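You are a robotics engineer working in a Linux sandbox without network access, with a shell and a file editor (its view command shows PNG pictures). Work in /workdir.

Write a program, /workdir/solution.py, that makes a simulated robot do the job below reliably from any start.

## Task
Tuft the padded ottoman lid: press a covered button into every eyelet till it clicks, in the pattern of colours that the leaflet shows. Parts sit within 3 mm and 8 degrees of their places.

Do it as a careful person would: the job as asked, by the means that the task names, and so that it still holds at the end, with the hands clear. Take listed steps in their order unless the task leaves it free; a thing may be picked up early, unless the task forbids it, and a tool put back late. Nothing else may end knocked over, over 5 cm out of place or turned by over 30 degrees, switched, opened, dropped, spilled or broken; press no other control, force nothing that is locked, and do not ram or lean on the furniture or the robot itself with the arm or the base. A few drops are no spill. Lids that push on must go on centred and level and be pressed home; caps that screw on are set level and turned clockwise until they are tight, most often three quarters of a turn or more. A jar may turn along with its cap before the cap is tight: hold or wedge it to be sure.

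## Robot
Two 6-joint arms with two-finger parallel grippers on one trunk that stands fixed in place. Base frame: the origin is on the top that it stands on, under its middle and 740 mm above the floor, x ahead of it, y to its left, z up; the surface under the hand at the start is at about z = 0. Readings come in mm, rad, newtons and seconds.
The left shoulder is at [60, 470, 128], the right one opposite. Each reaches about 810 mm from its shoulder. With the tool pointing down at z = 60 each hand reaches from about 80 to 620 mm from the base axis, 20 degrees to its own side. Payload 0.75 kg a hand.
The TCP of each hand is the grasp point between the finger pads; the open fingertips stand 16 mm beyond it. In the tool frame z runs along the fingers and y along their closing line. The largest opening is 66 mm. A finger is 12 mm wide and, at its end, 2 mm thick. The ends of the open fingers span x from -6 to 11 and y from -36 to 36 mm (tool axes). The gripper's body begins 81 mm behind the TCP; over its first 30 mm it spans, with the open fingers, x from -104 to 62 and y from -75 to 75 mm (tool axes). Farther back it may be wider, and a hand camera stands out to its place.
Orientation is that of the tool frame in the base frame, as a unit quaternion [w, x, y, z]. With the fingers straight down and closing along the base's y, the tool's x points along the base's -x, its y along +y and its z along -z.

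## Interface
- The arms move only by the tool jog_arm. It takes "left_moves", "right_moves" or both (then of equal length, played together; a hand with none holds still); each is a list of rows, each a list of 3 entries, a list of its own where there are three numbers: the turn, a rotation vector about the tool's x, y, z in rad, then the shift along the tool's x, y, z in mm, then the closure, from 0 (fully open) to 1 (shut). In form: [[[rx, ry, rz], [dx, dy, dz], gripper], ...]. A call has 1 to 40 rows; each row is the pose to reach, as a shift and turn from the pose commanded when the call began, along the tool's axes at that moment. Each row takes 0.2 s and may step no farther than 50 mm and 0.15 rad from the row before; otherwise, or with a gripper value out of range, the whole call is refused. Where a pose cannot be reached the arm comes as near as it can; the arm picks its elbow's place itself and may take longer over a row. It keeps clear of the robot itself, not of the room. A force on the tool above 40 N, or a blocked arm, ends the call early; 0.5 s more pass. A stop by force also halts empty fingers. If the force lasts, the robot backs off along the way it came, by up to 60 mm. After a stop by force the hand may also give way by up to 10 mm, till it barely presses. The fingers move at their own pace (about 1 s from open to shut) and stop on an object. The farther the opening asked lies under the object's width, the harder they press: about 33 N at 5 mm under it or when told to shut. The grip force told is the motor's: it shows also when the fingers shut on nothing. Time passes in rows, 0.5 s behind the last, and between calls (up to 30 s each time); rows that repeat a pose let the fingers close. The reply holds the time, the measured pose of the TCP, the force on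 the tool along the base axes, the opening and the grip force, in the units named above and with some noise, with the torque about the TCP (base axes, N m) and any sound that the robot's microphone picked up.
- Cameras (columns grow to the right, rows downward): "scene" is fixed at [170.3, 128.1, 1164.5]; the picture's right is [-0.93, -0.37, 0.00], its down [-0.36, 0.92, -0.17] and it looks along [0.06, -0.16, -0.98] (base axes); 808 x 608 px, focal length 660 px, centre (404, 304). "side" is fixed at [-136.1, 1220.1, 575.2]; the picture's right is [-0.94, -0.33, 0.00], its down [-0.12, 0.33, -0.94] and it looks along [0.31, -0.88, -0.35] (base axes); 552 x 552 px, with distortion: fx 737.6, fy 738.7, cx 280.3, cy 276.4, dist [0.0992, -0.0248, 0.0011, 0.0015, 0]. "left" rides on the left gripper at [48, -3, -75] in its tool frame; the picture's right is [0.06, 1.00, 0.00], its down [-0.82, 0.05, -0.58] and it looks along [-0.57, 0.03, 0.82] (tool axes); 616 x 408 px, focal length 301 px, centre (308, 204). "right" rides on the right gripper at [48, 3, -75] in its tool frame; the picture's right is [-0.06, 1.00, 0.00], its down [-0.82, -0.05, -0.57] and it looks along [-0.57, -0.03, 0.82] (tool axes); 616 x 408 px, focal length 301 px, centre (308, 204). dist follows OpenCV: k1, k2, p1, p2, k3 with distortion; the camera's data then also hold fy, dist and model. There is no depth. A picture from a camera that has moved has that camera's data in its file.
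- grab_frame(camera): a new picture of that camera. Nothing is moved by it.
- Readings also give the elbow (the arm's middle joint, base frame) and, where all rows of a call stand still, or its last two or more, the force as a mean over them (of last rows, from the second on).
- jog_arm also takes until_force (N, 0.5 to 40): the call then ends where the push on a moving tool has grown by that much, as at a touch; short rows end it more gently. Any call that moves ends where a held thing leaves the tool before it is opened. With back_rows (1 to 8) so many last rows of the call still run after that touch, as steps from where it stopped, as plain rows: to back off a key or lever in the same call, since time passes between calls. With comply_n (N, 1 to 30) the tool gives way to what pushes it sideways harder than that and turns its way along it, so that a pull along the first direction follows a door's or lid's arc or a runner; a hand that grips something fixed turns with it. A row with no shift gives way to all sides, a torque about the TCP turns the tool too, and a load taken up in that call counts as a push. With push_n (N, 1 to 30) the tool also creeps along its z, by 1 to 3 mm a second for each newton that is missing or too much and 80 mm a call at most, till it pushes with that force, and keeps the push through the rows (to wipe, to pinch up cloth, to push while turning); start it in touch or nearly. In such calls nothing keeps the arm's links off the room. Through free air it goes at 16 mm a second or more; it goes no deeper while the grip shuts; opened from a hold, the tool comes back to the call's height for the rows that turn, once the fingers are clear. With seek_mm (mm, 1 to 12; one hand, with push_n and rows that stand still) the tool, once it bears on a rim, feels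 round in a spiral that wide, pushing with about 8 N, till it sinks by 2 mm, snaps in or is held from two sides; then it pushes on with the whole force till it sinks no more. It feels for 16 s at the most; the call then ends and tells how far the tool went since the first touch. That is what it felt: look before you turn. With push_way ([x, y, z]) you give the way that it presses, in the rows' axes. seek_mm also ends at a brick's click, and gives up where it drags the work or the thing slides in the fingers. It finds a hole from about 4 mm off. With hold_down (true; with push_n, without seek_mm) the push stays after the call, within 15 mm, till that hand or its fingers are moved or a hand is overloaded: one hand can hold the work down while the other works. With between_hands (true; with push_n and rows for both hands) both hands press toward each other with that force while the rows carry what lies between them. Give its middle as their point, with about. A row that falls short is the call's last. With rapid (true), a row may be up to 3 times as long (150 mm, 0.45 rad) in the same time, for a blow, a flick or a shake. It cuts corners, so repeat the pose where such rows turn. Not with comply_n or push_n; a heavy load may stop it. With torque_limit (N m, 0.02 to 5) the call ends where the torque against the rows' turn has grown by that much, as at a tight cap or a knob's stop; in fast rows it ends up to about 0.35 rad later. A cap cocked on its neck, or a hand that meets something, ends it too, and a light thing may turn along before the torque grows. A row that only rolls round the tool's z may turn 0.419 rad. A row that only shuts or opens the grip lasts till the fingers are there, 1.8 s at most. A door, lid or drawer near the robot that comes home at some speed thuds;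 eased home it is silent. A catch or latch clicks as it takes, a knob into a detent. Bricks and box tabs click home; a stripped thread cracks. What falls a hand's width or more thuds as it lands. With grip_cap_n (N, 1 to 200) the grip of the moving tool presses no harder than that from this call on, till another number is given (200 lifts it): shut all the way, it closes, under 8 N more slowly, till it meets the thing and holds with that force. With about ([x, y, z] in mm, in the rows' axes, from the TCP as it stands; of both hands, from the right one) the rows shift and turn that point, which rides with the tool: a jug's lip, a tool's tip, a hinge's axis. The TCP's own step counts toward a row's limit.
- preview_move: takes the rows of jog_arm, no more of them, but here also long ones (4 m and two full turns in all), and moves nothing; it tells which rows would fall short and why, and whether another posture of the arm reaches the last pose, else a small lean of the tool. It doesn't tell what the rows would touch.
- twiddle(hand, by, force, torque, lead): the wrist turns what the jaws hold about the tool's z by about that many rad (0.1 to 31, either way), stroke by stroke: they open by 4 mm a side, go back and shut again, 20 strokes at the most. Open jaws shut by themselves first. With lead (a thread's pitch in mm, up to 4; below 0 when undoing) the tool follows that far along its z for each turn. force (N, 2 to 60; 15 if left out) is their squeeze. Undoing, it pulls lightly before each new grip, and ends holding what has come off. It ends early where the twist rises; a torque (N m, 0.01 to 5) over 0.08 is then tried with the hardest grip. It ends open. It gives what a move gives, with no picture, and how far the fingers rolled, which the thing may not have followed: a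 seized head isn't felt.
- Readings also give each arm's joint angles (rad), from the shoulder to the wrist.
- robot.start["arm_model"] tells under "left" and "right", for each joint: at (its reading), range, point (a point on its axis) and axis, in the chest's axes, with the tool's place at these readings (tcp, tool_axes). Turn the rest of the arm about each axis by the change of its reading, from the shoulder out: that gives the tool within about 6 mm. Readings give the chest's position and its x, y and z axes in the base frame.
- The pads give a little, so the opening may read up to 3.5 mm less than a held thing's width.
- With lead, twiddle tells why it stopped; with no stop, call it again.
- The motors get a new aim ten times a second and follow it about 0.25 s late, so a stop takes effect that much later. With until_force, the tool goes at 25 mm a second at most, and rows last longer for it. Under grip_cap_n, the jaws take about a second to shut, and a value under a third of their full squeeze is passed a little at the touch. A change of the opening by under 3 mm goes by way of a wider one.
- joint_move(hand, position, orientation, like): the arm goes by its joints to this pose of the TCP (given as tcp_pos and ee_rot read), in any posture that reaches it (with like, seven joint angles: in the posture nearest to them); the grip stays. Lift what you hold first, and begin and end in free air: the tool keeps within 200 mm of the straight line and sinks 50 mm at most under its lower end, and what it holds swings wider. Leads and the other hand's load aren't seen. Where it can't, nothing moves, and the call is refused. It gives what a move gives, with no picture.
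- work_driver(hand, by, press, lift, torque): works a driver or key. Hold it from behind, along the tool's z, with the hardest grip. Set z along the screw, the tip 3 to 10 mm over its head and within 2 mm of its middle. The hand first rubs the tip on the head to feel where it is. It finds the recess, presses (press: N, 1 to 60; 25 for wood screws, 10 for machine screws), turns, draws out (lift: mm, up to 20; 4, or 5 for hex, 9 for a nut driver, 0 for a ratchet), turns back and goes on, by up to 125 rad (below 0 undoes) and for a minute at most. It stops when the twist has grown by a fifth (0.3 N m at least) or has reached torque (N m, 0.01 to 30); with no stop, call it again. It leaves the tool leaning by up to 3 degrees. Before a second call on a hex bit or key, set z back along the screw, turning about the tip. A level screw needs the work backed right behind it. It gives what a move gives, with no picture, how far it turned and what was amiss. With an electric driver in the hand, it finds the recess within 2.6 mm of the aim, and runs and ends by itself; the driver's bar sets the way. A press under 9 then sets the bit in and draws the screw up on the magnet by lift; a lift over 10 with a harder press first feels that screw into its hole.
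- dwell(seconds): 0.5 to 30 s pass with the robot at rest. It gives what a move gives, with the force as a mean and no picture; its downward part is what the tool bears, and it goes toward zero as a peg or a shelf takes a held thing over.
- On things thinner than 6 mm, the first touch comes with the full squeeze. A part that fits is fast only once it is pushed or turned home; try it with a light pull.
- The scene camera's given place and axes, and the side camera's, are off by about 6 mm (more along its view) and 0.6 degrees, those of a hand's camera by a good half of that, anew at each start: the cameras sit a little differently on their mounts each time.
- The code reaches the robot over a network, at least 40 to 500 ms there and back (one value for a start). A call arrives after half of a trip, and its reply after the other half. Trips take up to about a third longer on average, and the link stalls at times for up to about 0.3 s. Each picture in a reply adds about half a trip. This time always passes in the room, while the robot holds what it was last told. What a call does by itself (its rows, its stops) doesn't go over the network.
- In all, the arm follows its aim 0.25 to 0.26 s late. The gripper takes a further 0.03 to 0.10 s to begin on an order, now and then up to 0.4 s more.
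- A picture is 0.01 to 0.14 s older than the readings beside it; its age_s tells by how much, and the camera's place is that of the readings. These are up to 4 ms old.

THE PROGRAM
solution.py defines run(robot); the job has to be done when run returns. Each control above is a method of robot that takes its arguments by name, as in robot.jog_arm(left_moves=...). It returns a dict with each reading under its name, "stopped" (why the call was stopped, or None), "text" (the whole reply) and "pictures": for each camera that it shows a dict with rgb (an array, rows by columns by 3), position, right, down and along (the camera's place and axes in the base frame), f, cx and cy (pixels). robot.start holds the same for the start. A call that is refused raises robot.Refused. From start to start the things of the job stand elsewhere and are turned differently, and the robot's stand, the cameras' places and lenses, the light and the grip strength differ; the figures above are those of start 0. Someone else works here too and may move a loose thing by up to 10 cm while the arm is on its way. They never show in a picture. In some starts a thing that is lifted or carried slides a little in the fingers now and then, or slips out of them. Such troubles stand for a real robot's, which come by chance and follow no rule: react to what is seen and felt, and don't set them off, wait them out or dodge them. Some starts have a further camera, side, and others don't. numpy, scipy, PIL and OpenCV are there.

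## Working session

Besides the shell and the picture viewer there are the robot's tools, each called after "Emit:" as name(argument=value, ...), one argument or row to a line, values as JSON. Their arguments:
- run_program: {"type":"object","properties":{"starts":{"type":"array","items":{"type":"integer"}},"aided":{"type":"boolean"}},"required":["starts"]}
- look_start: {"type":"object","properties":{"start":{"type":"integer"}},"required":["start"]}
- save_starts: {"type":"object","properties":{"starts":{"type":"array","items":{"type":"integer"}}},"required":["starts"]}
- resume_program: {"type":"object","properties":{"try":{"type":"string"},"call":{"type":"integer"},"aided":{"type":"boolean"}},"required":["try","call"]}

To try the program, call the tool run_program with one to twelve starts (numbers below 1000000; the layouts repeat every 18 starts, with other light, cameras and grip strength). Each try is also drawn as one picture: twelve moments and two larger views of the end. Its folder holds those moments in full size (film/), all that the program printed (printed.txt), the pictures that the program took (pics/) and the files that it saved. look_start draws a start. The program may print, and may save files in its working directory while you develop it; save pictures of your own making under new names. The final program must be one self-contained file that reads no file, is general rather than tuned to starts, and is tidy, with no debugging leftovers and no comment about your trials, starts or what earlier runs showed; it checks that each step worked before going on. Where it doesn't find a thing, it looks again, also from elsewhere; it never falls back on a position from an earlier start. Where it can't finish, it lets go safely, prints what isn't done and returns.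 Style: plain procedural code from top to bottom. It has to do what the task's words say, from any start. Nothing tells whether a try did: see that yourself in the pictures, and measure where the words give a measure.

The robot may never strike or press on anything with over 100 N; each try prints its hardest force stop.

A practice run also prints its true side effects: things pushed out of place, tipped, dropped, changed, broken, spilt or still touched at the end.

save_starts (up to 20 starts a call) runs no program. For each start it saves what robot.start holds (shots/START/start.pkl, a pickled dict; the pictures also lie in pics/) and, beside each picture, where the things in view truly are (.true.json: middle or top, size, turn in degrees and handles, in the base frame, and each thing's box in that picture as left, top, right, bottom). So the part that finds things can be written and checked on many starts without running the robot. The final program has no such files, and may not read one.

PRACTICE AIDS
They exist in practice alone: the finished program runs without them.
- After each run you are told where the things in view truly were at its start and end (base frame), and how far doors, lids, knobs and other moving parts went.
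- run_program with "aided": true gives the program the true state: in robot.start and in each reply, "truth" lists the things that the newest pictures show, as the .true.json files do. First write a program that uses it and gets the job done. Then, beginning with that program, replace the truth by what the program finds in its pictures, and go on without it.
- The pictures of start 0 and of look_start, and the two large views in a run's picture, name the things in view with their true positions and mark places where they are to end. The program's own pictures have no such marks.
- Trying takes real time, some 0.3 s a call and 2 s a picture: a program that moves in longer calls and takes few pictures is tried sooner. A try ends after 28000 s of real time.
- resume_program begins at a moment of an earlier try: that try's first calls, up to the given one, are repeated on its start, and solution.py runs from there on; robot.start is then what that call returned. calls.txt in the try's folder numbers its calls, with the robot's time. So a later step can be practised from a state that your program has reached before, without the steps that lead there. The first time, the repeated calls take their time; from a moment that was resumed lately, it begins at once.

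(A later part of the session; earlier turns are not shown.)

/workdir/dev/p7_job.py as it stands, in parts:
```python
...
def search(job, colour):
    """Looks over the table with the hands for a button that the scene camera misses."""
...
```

Emit:
run_program(
  starts=[0,1,2,5,10,12,13,16],
  aided=true,
)

```text
start 0: the program ran to its end; ended at 1176 s after 476 calls; force stops 0; side effects: none; picture: runs/013_start0/film.png
truly, at the start (base frame, mm): padded ottoman lid middle [345.0, 0.0, 25.0], turned -90.0 degrees; covered button middle [458.0, 324.0, 20.0], turned 129.0 degrees; covered button middle [110.0, -63.0, 15.0], turned 82.0 degrees; covered button middle [173.0, 191.0, 15.0], turned -50.0 degrees; covered button middle [265.0, 231.0, 13.0], turned -12.0 degrees; covered button middle [495.0, -251.0, 16.0], turned -127.0 degrees; covered button middle [537.0, 257.0, 15.0], turned -40.0 degrees; covered button middle [247.0, 390.0, 15.0], turned -150.0 degrees; covered button middle [130.0, -248.0, 15.0], turned 120.0 degrees; covered button middle [185.0, -436.0, 15.0], turned 69.0 degrees; covered button middle [441.0, 435.0, 15.0], turned -166.0 degrees; covered button middle [499.0, -406.0, 15.0], turned -172.0 degrees; covered button middle [183.0, -245.0, 15.0], turned -64.0 degrees; covered button middle [180.0, 330.0, 15.0], turned -116.0 degrees; button block middle [345.0, -305.0, 11.0], turned -90.0 degrees; button block middle [345.0, 305.0, 11.0], turned -90.0 degrees
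truly, at the end (base frame, mm): padded ottoman lid middle [345.0, 0.0, 25.0], turned -90.0 degrees; covered button middle [345.0, 0.0, 39.0], turned 168.0 degrees; covered button middle [405.0, -120.0, 39.0], turned 22.0 degrees; covered button middle [345.0, 160.0, 39.0], turned -14.0 degrees; covered button middle [345.0, -80.0, 39.0], turned 48.0 degrees; covered button middle [345.0, -160.0, 39.0], turned -28.0 degrees; covered button middle [405.0, 120.0, 39.0], turned -67.0 degrees; covered button middle [285.0, 120.0, 39.0], turned -162.0 degrees; covered button middle [285.0, -40.0, 39.0], turned 127.0 degrees; covered button middle [405.0, 40.0, 39.0], turned -77.0 degrees; covered button middle [285.0, 40.0, 39.0], turned 153.0 degrees; covered button middle [405.0, -40.0, 39.0], turned -135.0 degrees; covered button middle [285.0, -120.0, 39.0], turned -77.0 degrees; covered button middle [345.0, 80.0, 39.0], turned -69.0 degrees; painted drawer middle [290.0, 700.0, 85.0], turned -90.0 degrees; corner block middle [160.0, -700.0, 18.0], turned -180.0 degrees
Done: every button has clicked into its eyelet.
t 1175 real 1340 turns 18 fails []

start 1: the program ran to its end; ended at 1224 s after 495 calls; force stops 0; side effects: none; picture: runs/013_start1/film.png
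truly, at the start (base frame, mm): padded ottoman lid middle [332.0, -62.0, 25.0], turned -90.0 degrees; covered button middle [134.0, 299.0, 15.0], turned 30.0 degrees; covered button middle [47.0, -149.0, 15.0], turned -9.0 degrees; covered button middle [378.0, 189.0, 15.0], turned -92.0 degrees; covered button middle [210.0, 347.0, 15.0], turned 71.0 degrees; covered button middle [134.0, -299.0, 15.0], turned -104.0 degrees; covered button middle [519.0, 280.0, 15.0], turned 10.0 degrees; covered button middle [358.0, 380.0, 15.0], turned -19.0 degrees; covered button middle [154.0, -383.0, 15.0], turned 76.0 degrees; covered button middle [200.0, -463.0, 15.0], turned -73.0 degrees; covered button middle [280.0, 379.0, 15.0], turned 157.0 degrees; covered button middle [214.0, -344.0, 15.0], turned -103.0 degrees; covered button middle [355.0, -466.0, 15.0], turned -18.0 degrees; covered button middle [165.0, 223.0, 15.0], turned -3.0 degrees; button block middle [345.0, -355.0, 11.0], turned -90.0 degrees; leaflet middle [581.0, 20.0, 133.0], turned -88.0 degrees
truly, at the end (base frame, mm): padded ottoman lid middle [332.0, -62.0, 25.0], turned -90.0 degrees; covered button middle [47.0, 300.0, 12.0], turned 157.0 degrees; covered button middle [271.0, -181.0, 39.0], turned -55.0 degrees; covered button middle [332.0, 98.0, 39.0], turned -127.0 degrees; covered button middle [332.0, 18.0, 39.0], turned 102.0 degrees; covered button middle [331.0, -222.0, 39.0], turned -157.0 degrees; covered button middle [392.0, 58.0, 39.0], turned 5.0 degrees; covered button middle [272.0, 59.0, 39.0], turned -44.0 degrees; covered button middle [392.0, -22.0, 39.0], turned -118.0 degrees; covered button middle [271.0, -101.0, 39.0], turned -88.0 degrees; covered button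 middle [272.0, -21.0, 39.0], turned 92.0 degrees; covered button middle [391.0, -102.0, 39.0], turned -178.0 degrees; covered button middle [391.0, -182.0, 39.0], turned 25.0 degrees; covered button middle [331.0, -142.0, 39.0], turned 102.0 degrees; painted drawer middle [293.0, 648.0, 85.0], turned -88.0 degrees; corner block middle [160.0, -750.0, 18.0], turned 180.0 degrees
Not done: no button is pressed home for red at eyelet 7.
t 1224 real 1432 turns 29 fails ['  79  200 pick False left [ 1.  0. 12.] ', ' 429 1027 find_mouth None', ' 431 1029 find_mouth None', ' 433 1031 find_mouth None']

start 2: the program ran to its end; ended at 964 s after 420 calls; force stops 0; side effects: none; picture: runs/013_start2/film.png
truly, at the start (base frame, mm): padded ottoman lid middle [345.0, 0.0, 25.0], turned -90.0 degrees; covered button middle [132.0, 246.0, 15.0], turned -7.0 degrees; covered button middle [170.0, -397.0, 15.0], turned 102.0 degrees; covered button middle [438.0, 425.0, 15.0], turned -25.0 degrees; covered button middle [498.0, 182.0, 10.0], turned -56.0 degrees; covered button middle [503.0, -368.0, 15.0], turned -30.0 degrees; covered button middle [97.0, 312.0, 15.0], turned -165.0 degrees; covered button middle [147.0, 112.0, 15.0], turned -10.0 degrees; covered button middle [489.0, -37.0, 15.0], turned -169.0 degrees; covered button middle [183.0, -168.0, 15.0], turned -26.0 degrees; covered button middle [149.0, 196.0, 15.0], turned 19.0 degrees; covered button middle [397.0, -415.0, 15.0], turned -137.0 degrees; covered button middle [140.0, -243.0, 15.0], turned -39.0 degrees; covered button middle [194.0, 340.0, 15.0], turned 39.0 degrees; button block middle [387.0, 304.0, 11.0], turned -87.0 degrees; button block middle [345.0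, -305.0, 11.0], turned -90.0 degrees
truly, at the end (base frame, mm): padded ottoman lid middle [345.0, 0.0, 25.0], turned -90.0 degrees; covered button middle [345.0, 160.0, 39.0], turned 6.0 degrees; covered button middle [405.0, -120.0, 39.0], turned -13.0 degrees; covered button middle [345.0, 0.0, 39.0], turned -105.0 degrees; covered button middle [345.0, -80.0, 39.0], turned 180.0 degrees; covered button middle [345.0, -160.0, 39.0], turned -1.0 degrees; covered button middle [405.0, 120.0, 39.0], turned -47.0 degrees; covered button middle [345.0, 80.0, 39.0], turned -24.0 degrees; covered button middle [405.0, 40.0, 39.0], turned -132.0 degrees; covered button middle [405.0, -40.0, 39.0], turned -1.0 degrees; covered button middle [285.0, 40.0, 39.0], turned 8.0 degrees; covered button middle [285.0, -40.0, 39.0], turned -66.0 degrees; covered button middle [285.0, -120.0, 39.0], turned -39.0 degrees; covered button middle [285.0, 120.0, 39.0], turned -25.0 degrees; painted drawer middle [290.0, 700.0, 85.0], turned -90.0 degrees; corner block middle [160.0, -700.0, 18.0], turned -180.0 degrees
Done: every button has clicked into its eyelet.
t 963 real 1131 turns 16 fails [' 271  626 pick False right [ 1.  0. 12.]', ' 365  830 measure_hold False [ 1.   0.  ', ' 368  840 measure_hold False [ 1.   0.  ']

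start 5: the program ran to its end; ended at 2213 s after 840 calls; force stops 0; side effects: none; picture: runs/013_start5/film.png
truly, at the start (base frame, mm): padded ottoman lid middle [345.0, 0.0, 25.0], turned -90.0 degrees; covered button middle [191.0, 368.0, 15.0], turned -106.0 degrees; covered button middle [393.0, -416.0, 15.0], turned 11.0 degrees; covered button middle [373.0, 398.0, 15.0], turned 159.0 degrees; covered button middle [561.0, 277.0, 15.0], turned -39.0 degrees; covered button middle [283.0, -405.0, 15.0], turned 145.0 degrees; covered button middle [399.0, 242.0, 15.0], turned -85.0 degrees; covered button middle [510.0, 301.0, 15.0], turned 21.0 degrees; covered button middle [100.0, -173.0, 15.0], turned 82.0 degrees; covered button middle [182.0, -277.0, 15.0], turned 30.0 degrees; covered button middle [166.0, 250.0, 15.0], turned -174.0 degrees; covered button middle [202.0, -407.0, 15.0], turned 122.0 degrees; covered button middle [111.0, -80.0, 15.0], turned 67.0 degrees; covered button middle [303.0, 420.0, 15.0], turned 28.0 degrees; button block middle [345.0, 305.0, 11.0], turned -90.0 degrees; button block middle [345.0, -305.0, 11.0], turned -90.0 degrees
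truly, at the end (base frame, mm): padded ottoman lid middle [345.0, 0.0, 25.0], turned -90.0 degrees; covered button middle [345.0, 0.0, 39.0], turned -163.0 degrees; covered button middle [285.0, -120.0, 39.0], turned 38.0 degrees; covered button middle [345.0, 160.0, 39.0], turned 172.0 degrees; covered button middle [561.0, 277.0, 15.0], turned -39.0 degrees; covered button middle [345.0, -160.0, 39.0], turned 163.0 degrees; covered button middle [285.0, 120.0, 39.0], turned -98.0 degrees; covered button middle [405.0, -120.0, 39.0], turned -61.0 degrees; covered button middle [405.0, 40.0, 39.0], turned 127.0 degrees; covered button middle [405.0, -40.0, 39.0], turned 1.0 degrees; covered button middle [285.0, 40.0, 39.0], turned 172.0 degrees; covered button middle [285.0, -40.0, 39.0], turned 66.0 degrees; covered button middle [345.0, -80.0, 39.0], turned 99.0 degrees; covered button middle [405.0, 120.0, 39.0], turned 10.0 degrees; painted drawer middle [290.0, 700.0, 85.0], turned -90.0 degrees; corner block middle [160.0, -700.0, 18.0], turned -180.0 degrees
Not done: no button is pressed home for white at eyelet 8.
t 2212 real 2438 turns 41 fails [' 119  338 pick False left [ 1.  0. 12.] ', ' 159  426 measure_hold False [ 1.   0.  ', ' 161  440 measure_hold False [ 1.   0.  ', ' 291  742 travel False', ' 291  742 travel False', ' 291  742 inspect False left blue [ 100.', ' 292  742 travel False', ' 292  742 travel False', ' 292  742 inspect False left blue [ 100.', ' 293  742 travel False', ' 436 1095 inspect False right white [ 36', ' 444 1120 inspect False left white [408.']

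start 10: the program ran to its end; ended at 1521 s after 670 calls; force stops 0; side effects: none; picture: runs/013_start10/film.png
truly, at the start (base frame, mm): padded ottoman lid middle [345.0, 0.0, 25.0], turned -90.0 degrees; covered button middle [176.0, 98.0, 15.0], turned 54.0 degrees; covered button middle [181.0, -52.0, 15.0], turned -52.0 degrees; covered button middle [567.0, 317.0, 15.0], turned 53.0 degrees; covered button middle [233.0, 322.0, 20.0], turned -176.0 degrees; covered button middle [458.0, -421.0, 15.0], turned -165.0 degrees; covered button middle [168.0, 188.0, 15.0], turned -132.0 degrees; covered button middle [409.0, 245.0, 10.0], turned -4.0 degrees; covered button middle [491.0, -136.0, 15.0], turned -168.0 degrees; covered button middle [104.0, -60.0, 15.0], turned -10.0 degrees; covered button middle [456.0, 391.0, 15.0], turned -42.0 degrees; covered button middle [390.0, -410.0, 15.0], turned -179.0 degrees; covered button middle [130.0, -335.0, 21.0], turned 30.0 degrees; covered button middle [361.0, 435.0, 10.0], turned -145.0 degrees; button block middle [345.0, 305.0, 11.0], turned -90.0 degrees; button block middle [252.0, -340.0, 11.0], turned -117.0 degrees
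truly, at the end (base frame, mm): padded ottoman lid middle [345.0, 0.0, 25.0], turned -90.0 degrees; covered button middle [345.0, 0.0, 39.0], turned 36.0 degrees; covered button middle [405.0, -120.0, 39.0], turned -67.0 degrees; covered button middle [345.0, 160.0, 39.0], turned 17.0 degrees; covered button middle [345.0, 80.0, 39.0], turned -105.0 degrees; covered button middle [345.0, -160.0, 39.0], turned -131.0 degrees; covered button middle [285.0, 120.0, 39.0], turned -135.0 degrees; covered button middle [408.0, 243.0, 10.0], turned 6.0 degrees; covered button middle [405.0, -40.0, 39.0], turned 167.0 degrees; covered button middle [285.0, -40.0, 39.0], turned -45.0 degrees; covered button middle [285.0, 40.0, 39.0], turned -85.0 degrees; covered button middle [405.0, 40.0, 39.0], turned -124.0 degrees; covered button middle [285.0, -120.0, 39.0], turned -63.0 degrees; covered button middle [345.0, -80.0, 39.0], turned -108.0 degrees; painted drawer middle [290.0, 700.0, 85.0], turned -90.0 degrees; corner block middle [160.0, -700.0, 18.0], turned -180.0 degrees
Not done: no button is pressed home for white at eyelet 13.
t 1521 real 1797 turns 36 fails [' 369  786 pick False left [ 1.  0. 12.] ', ' 396  856 pick False left [ 1.  0. 12.] ', ' 479 1081 pick False left [ 1.  0. 12.] ', ' 484 1092 inspect False left white [456.', ' 496 1120 pick False left [ 1.  0. 12.] ', ' 506 1140 inspect False left white [238.', ' 517 1167 pick False left [ 1.  0. 12.] ', ' 529 1199 pick False left [ 1.   0.  14.', ' 541 1229 pick False left [ 1.  0. 12.] ', ' 554 1259 inspect False right white [238', ' 565 1285 pick False left [ 1.   0.  14.', ' 575 1310 pick False left [ 1.  0. 12.] ']

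start 12: the program ran to its end; ended at 929 s after 431 calls; force stops 0; side effects: none; picture: runs/013_start12/film.png
truly, at the start (base frame, mm): padded ottoman lid middle [327.0, -4.0, 25.0], turned -91.0 degrees; covered button middle [414.0, 425.0, 15.0], turned 140.0 degrees; covered button middle [145.0, -265.0, 15.0], turned 46.0 degrees; covered button middle [614.0, 298.0, 15.0], turned 132.0 degrees; covered button middle [360.0, 225.0, 13.0], turned 13.0 degrees; covered button middle [116.0, -146.0, 15.0], turned 34.0 degrees; covered button middle [350.0, 401.0, 15.0], turned 35.0 degrees; covered button middle [170.0, 333.0, 15.0], turned 14.0 degrees; covered button middle [213.0, -344.0, 13.0], turned 89.0 degrees; covered button middle [450.0, -412.0, 15.0], turned 117.0 degrees; covered button middle [221.0, 433.0, 15.0], turned 12.0 degrees; covered button middle [438.0, -251.0, 21.0], turned -47.0 degrees; covered button middle [126.0, -89.0, 15.0], turned -139.0 degrees; covered button middle [516.0, 223.0, 15.0], turned 1.0 degrees; button block middle [350.0, 298.0, 11.0], turned -90.0 degrees; leaflet middle [600.0, -102.0, 133.0], turned -85.0 degrees
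truly, at the end (base frame, mm): padded ottoman lid middle [327.0, -4.0, 25.0], turned -91.0 degrees; covered button middle [329.0, 156.0, 39.0], turned -21.0 degrees; covered button middle [386.0, -124.0, 39.0], turned 15.0 degrees; covered button middle [327.0, -4.0, 39.0], turned 78.0 degrees; covered button middle [266.0, -123.0, 39.0], turned -53.0 degrees; covered button middle [325.0, -164.0, 39.0], turned -10.0 degrees; covered button middle [268.0, 117.0, 39.0], turned -23.0 degrees; covered button middle [328.0, 76.0, 39.0], turned -57.0 degrees; covered button middle [387.0, 36.0, 39.0], turned -11.0 degrees; covered button middle [267.0, -43.0, 39.0], turned 160.0 degrees; covered button middle [267.0, 37.0, 39.0], turned 46.0 degrees; covered button middle [387.0, -44.0, 39.0], turned -49.0 degrees; covered button middle [326.0, -84.0, 39.0], turned -123.0 degrees; covered button middle [388.0, 116.0, 39.0], turned -14.0 degrees; painted drawer middle [290.0, 700.0, 85.0], turned -90.0 degrees; corner block middle [160.0, -700.0, 18.0], turned -180.0 degrees
Not done: no button is pressed home for white at eyelet 1, blue at eyelet 2, blue at eyelet 3, white at eyelet 4, red at eyelet 5, white at eyelet 6, red at eyelet 7, white at eyelet 8, red at eyelet 9, white at eyelet 10, blue at eyelet 11, blue at eyelet 12, white at eyelet 13.
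t 928 real 1095 turns 16 fails [' 107  241 pick False left [ 1.  0. 12.] ']

start 13: the program ran to its end; ended at 1106 s after 497 calls; force stops 0; side effects: none; picture: runs/013_start13/film.png
truly, at the start (base frame, mm): padded ottoman lid middle [338.0, 47.0, 25.0], turned -90.0 degrees; covered button middle [137.0, 140.0, 15.0], turned 108.0 degrees; covered button middle [135.0, -323.0, 15.0], turned -158.0 degrees; covered button middle [102.0, 212.0, 15.0], turned -35.0 degrees; covered button middle [196.0, 402.0, 15.0], turned 180.0 degrees; covered button middle [454.0, -232.0, 15.0], turned 72.0 degrees; covered button middle [556.0, 377.0, 15.0], turned 31.0 degrees; covered button middle [534.0, 395.0, 15.0], turned -82.0 degrees; covered button middle [491.0, -143.0, 15.0], turned 171.0 degrees; covered button middle [432.0, -417.0, 15.0], turned 119.0 degrees; covered button middle [402.0, 450.0, 15.0], turned 115.0 degrees; covered button middle [136.0, -13.0, 15.0], turned -104.0 degrees; covered button middle [517.0, -238.0, 15.0], turned -74.0 degrees; covered button middle [524.0, 316.0, 13.0], turned 130.0 degrees; button block middle [295.0, -244.0, 11.0], turned -94.0 degrees; button block middle [346.0, 329.0, 11.0], turned -87.0 degrees
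truly, at the end (base frame, mm): padded ottoman lid middle [338.0, 47.0, 25.0], turned -90.0 degrees; covered button middle [338.0, 47.0, 39.0], turned 82.0 degrees; covered button middle [278.0, -73.0, 39.0], turned 128.0 degrees; covered button middle [338.0, 207.0, 39.0], turned -17.0 degrees; covered button middle [278.0, 167.0, 39.0], turned -139.0 degrees; covered button middle [338.0, -113.0, 39.0], turned 1.0 degrees; covered button middle [338.0, 127.0, 39.0], turned -168.0 degrees; covered button middle [398.0, 167.0, 39.0], turned -114.0 degrees; covered button middle [278.0, 87.0, 39.0], turned -126.0 degrees; covered button middle [398.0, 7.0, 39.0], turned 148.0 degrees; covered button middle [398.0, 87.0, 39.0], turned 45.0 degrees; covered button middle [278.0, 7.0, 39.0], turned -131.0 degrees; covered button middle [338.0, -33.0, 39.0], turned -37.0 degrees; covered button middle [398.0, -73.0, 39.0], turned 159.0 degrees; painted drawer middle [290.0, 750.0, 85.0], turned -90.0 degrees; corner block middle [160.0, -735.0, 18.0], turned 0.0 degrees
Done: every button has clicked into its eyelet.
t 1106 real 1324 turns 19 fails []

start 16: the program ran to its end; ended at 1285 s after 559 calls; force stops 0; side effects: none; picture: runs/013_start16/film.png
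truly, at the start (base frame, mm): padded ottoman lid middle [345.0, 0.0, 25.0], turned -90.0 degrees; covered button middle [532.0, 275.0, 15.0], turned 174.0 degrees; covered button middle [461.0, -389.0, 15.0], turned 175.0 degrees; covered button middle [543.0, 433.0, 15.0], turned -36.0 degrees; covered button middle [147.0, 322.0, 15.0], turned -74.0 degrees; covered button middle [130.0, -182.0, 15.0], turned 28.0 degrees; covered button middle [192.0, 249.0, 15.0], turned -138.0 degrees; covered button middle [395.0, 430.0, 13.0], turned -149.0 degrees; covered button middle [247.0, -396.0, 15.0], turned -10.0 degrees; covered button middle [542.0, -293.0, 15.0], turned 21.0 degrees; covered button middle [491.0, 348.0, 15.0], turned 72.0 degrees; covered button middle [80.0, -295.0, 15.0], turned 154.0 degrees; covered button middle [131.0, -121.0, 15.0], turned 24.0 degrees; covered button middle [306.0, 229.0, 13.0], turned 12.0 degrees; button block middle [345.0, 305.0, 11.0], turned -90.0 degrees; leaflet middle [589.0, -21.0, 133.0], turned -87.0 degrees
truly, at the end (base frame, mm): padded ottoman lid middle [345.0, 0.0, 25.0], turned -90.0 degrees; covered button middle [345.0, 160.0, 39.0], turned 142.0 degrees; covered button middle [405.0, -120.0, 39.0], turned -159.0 degrees; covered button middle [345.0, 0.0, 39.0], turned -111.0 degrees; covered button middle [345.0, 80.0, 39.0], turned 0.0 degrees; covered button middle [345.0, -160.0, 39.0], turned -18.0 degrees; covered button middle [285.0, 120.0, 39.0], turned -123.0 degrees; covered button middle [345.0, -80.0, 39.0], turned 130.0 degrees; covered button middle [405.0, -40.0, 39.0], turned 7.0 degrees; covered button middle [405.0, 40.0, 39.0], turned 56.0 degrees; covered button middle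 [285.0, 40.0, 39.0], turned 19.0 degrees; covered button middle [285.0, -40.0, 39.0], turned 62.0 degrees; covered button middle [285.0, -120.0, 39.0], turned -7.0 degrees; covered button middle [405.0, 120.0, 39.0], turned -41.0 degrees; painted drawer middle [290.0, 700.0, 85.0], turned -90.0 degrees; corner block middle [160.0, -700.0, 18.0], turned -180.0 degrees
Done: every button has clicked into its eyelet.
t 1285 real 1499 turns 22 fails [' 257  540 pick False left [ 1.  0. 12.] ', ' 323  685 measure_hold False [ 1.   0.  ', ' 325  692 measure_hold False [ 1.   0.  ', ' 368  806 travel False', ' 387  854 travel False', ' 500 1134 measure_hold False [ 1.   0.  ', ' 503 1149 measure_hold False [ 1.   0.  ']
```

```bash
cd /workdir && cat > tmp/tr.py <<'E'
# one line for each turn of a run
import sys,re
for run in sys.argv[1:]:
    print('==',run); line=''
    for l in open(f'/workdir/runs/{run}/trace.txt'):
        n,t,rest=l.split(None,2); rest=rest.strip()
        w=rest.split()
        if w[0]=='----':
            print(line); line='%s %s %s'%(n,w[2][0],re.search(r'\[.*?\]',rest).group(0).replace('. ',' ').replace('  ',' ').replace('.]',']'))
        elif w[0]=='inspect': line+=' I'+(w[2][0]+':'+w[-2] if w[1]=='True' else 'F')
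        elif w[0]=='pick': line+=' P'+w[2][0]+re.search(r' s(-?\d+)',rest).group(1)+('' if 'direct True' in rest else 'X')+('' if w[1]=='True' else '!F(%s)'%w[-1])
        elif w[0]=='measure_hold': line+=' m'+(re.search(r' s(-?\d+)',rest).group(1) if w[1]=='True' else 'F')
        elif w[0]=='hover': line+=' H'+w[1]
        elif w[0]=='descend': line+=' d'+str(round(float(w[1])))
        elif w[0]=='press': line+=' PRESS' if w[1]=='True' else ' press!F'
        elif w[0]=='plan_lay_down': line+=' LAY'+('' if w[1]=='True' else '!F')
        elif w[0]=='travel': line+=' tF'
        elif w[0]=='find_mouth': line+=' mouthF'
        elif w[0]=='search': line+=' SEARCH'+rest[6:]
        elif w[0]=='!!': line+='' if 'touch' in rest else ' !!'+rest[3:90]
        elif w[0]=='line_up': line+='' if w[1]=='True' else ' luF'
        else: line+=' '+rest
    print(line)
E
python3 tmp/tr.py 013_start1 013_start5 | cut -c1-200
```

```text
== 013_start1
 calibrate True [333.1 -62.1  -0.3] read_pattern wbbwrwrwrwbbw
49 r [ 136 -298  22] Ir:t0 d0 m22 Pr23 m23 H4 d1 d7 PRESS
74 r [134 300 22] Il:t0 Pl23!F(46.0)
84 r [380 190 22] Il:t0 d-1 m15 Pl15 m16 H8 d0 d7 PRESS
108 r [ 52 296 22] Il:t178
115 r [ 52 296 22] Il:t176
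122 r [ 52 296 22] Il:t178
129 r [ 52 296 22] Il:t177
136 r [ 52 296 22] Il:t178
143 r [ 52 296 22] Il:t177
148 r [ 52 296 22] Il:t178
155 r [ 52 296 22] Il:t176
162 r [ 52 296 22] Il:t178
169 b [282 380 22] Il:t0 d0 m22 Pl23 m22 H2 d0 d8 PRESS
192 b [ 200 -464  22] Ir:t0 d0 m38 Pr38 m39 H1 d0 d7 PRESS
218 b [ 154 -384  22] Ir:t0 d-1 m-30 Pr-30X LAY m-29 d4
236 b [ 536 -416  22] Ir:t60 d0 m29 Pr30 m29 H11 d1 d7 PRESS
260 b [ 216 -344  22] Ir:t0 d0 m21 Pr23 m23 H10 d0 d8 PRESS
286 w [522 282 22] Il:t0 d-1 m22 Pl23 m22 H12 d0 d8 PRESS
311 w [360 382 22] Il:t0 d0 m22 Pl23 m21 H3 d0 d8 PRESS
336 w [ 356 -468  22] Ir:t0 d-1 m22 Pr23 m23 m23 H9 d1 d7 PRESS
362 w [212 348 22] Il:t0 d-1 m23 Pl23 m22 H7 d7 m27 H7 d0 d8 PRESS
392 w [ 48 -150  22] Ir:t0 d0 m23 Pr23 m23 H0 d0 d7 PRESS
417 w [166 224 22] Il:t1 d-1 m30 Pl30 m30 mouthF m29 mouthF m30 mouthF m30 H5 d0 d9 d15 PRESS
453 r [ 52 296 22] Il:t176
460 r [ 52 296 22] Il:t179
467 r [ 52 296 22] Il:t177
474 r [ 52 296 22] Il:t178
481 r [ 52 296 22] Il:t177
488 r [ 52 296 22] Il:t178
== 013_start5
 calibrate True [344.8   1.4   0.1] read_pattern wbbwrwrwrwbbw
49 r [196 362 22] Il:t168 d-1 m134 Pl135X LAY m134 d3
66 r [ 90 122 22] Ir:t94 d0 m61 Pl60X LAY m60 d4
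86 r [140 60 22] Ir:t59 d1 m29 Pl30 m29 H6 d0 d7 PRESS
114 r [372 400 22] Il:t1 Pl23!F(46.2)
120 r [ 282 -404  22] Ir:t0 d-1 m22 Pr23 m22 H4 d3 d8 PRESS
148 r [426 416 22] Il:t179 d1 mF Pl172X LAY mF d0
168 r [ 92 120 22] Il:t95 d0 m79 Pl75X LAY m79 d3
188 r [140 156 22] Il:t57 d0 m23 Pl23 m23 H8 d2 d8 PRESS
214 b [ 202 -406  22] Ir:t0 d0 m23 Pr23 m23 H1 d2 d8 PRESS
239 b [166 250 22] Il:t0 d-1 m20 Pl23 m20 H2 d6 d4 d8 PRESS
265 b [ 182 -276  22] Ir:t0 d0 m21 Pr23 m21 H10 d3 d8 PRESS
291 b [ 100 -172  22] tF tF IF
292 b [ 100 -172  22] tF tF IF
293 b [ 100 -172  22] tF Il:t0 d1 m22 Pl23 m21 H11 d2 d7 PRESS
320 w [398 244 22] Il:t0 d-1 m16 Pl15 m16 H3 d1 d7 PRESS
346 w [110 -78 22] Il:t0 d1 m20 Pl23 m20 H5 d2 d8 PRESS
372 w [302 424 22] Il:t0 d0 m22 Pl23 m22 H12 d1 d8 PRESS
398 w [ 392 -414  22] Ir:t0 d1 m22 Pr23 m22 H0 d1 d8 PRESS
422 w [560 280 22] Il:t1
427 w [560 280 22] Il:t0
432 w [ 368.3 -184  57 ] IF
439 w [408 230 22] IF
447 w [259.1 44.2 57 ] IF
455 w [259.1 -33.8 57 ] IF
464 w [508 304 22] tF Il:t3 d-1 m47 Pl45 m48 H9 d0 d9 PRESS SEARCH [230. 182.  22.]
496 w [230 182 22] Il:t105 Pl75X!F(45.9) SEARCH [232. 182.  22.]
514 w [232 182 22] IF SEARCH [232.  -8.  22.]
528 w [232 -8 22] IF SEARCH [254.1 185.7  57. ]
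545 w [254.1 185.7 57 ] IF SEARCH [240. 210.  22.]
561 w [240 210 22] IF SEARCH [384. 214.  22.]
579 w [384 214 22] IF
586 w [560 280 22] IF SEARCH [384. 214.  22.]
597 w [384 214 22] IF SEARCH [230. 182.  22.]
612 w [230 182 22] IF SEARCH [564. 286.  22.]
632 w [564 286 22] IF SEARCH [232.  22.  22.]
662 w [232 22 22] Il:t101 d18 Pr75X!F(45.9) SEARCH [230.  20.  22.]
714 w [230 20 22] IF SEARCH [ 232. -174.   22.]
751 w [ 232 -174  22] Ir:t105 SEARCH [ 232. -178.   22.]
786 w [ 232 -178  22] IF
794 w [ 255.2 -184  57 ] IF SEARCH [ 236. -204.   22.]
832 w [ 236 -204  22] IF
```

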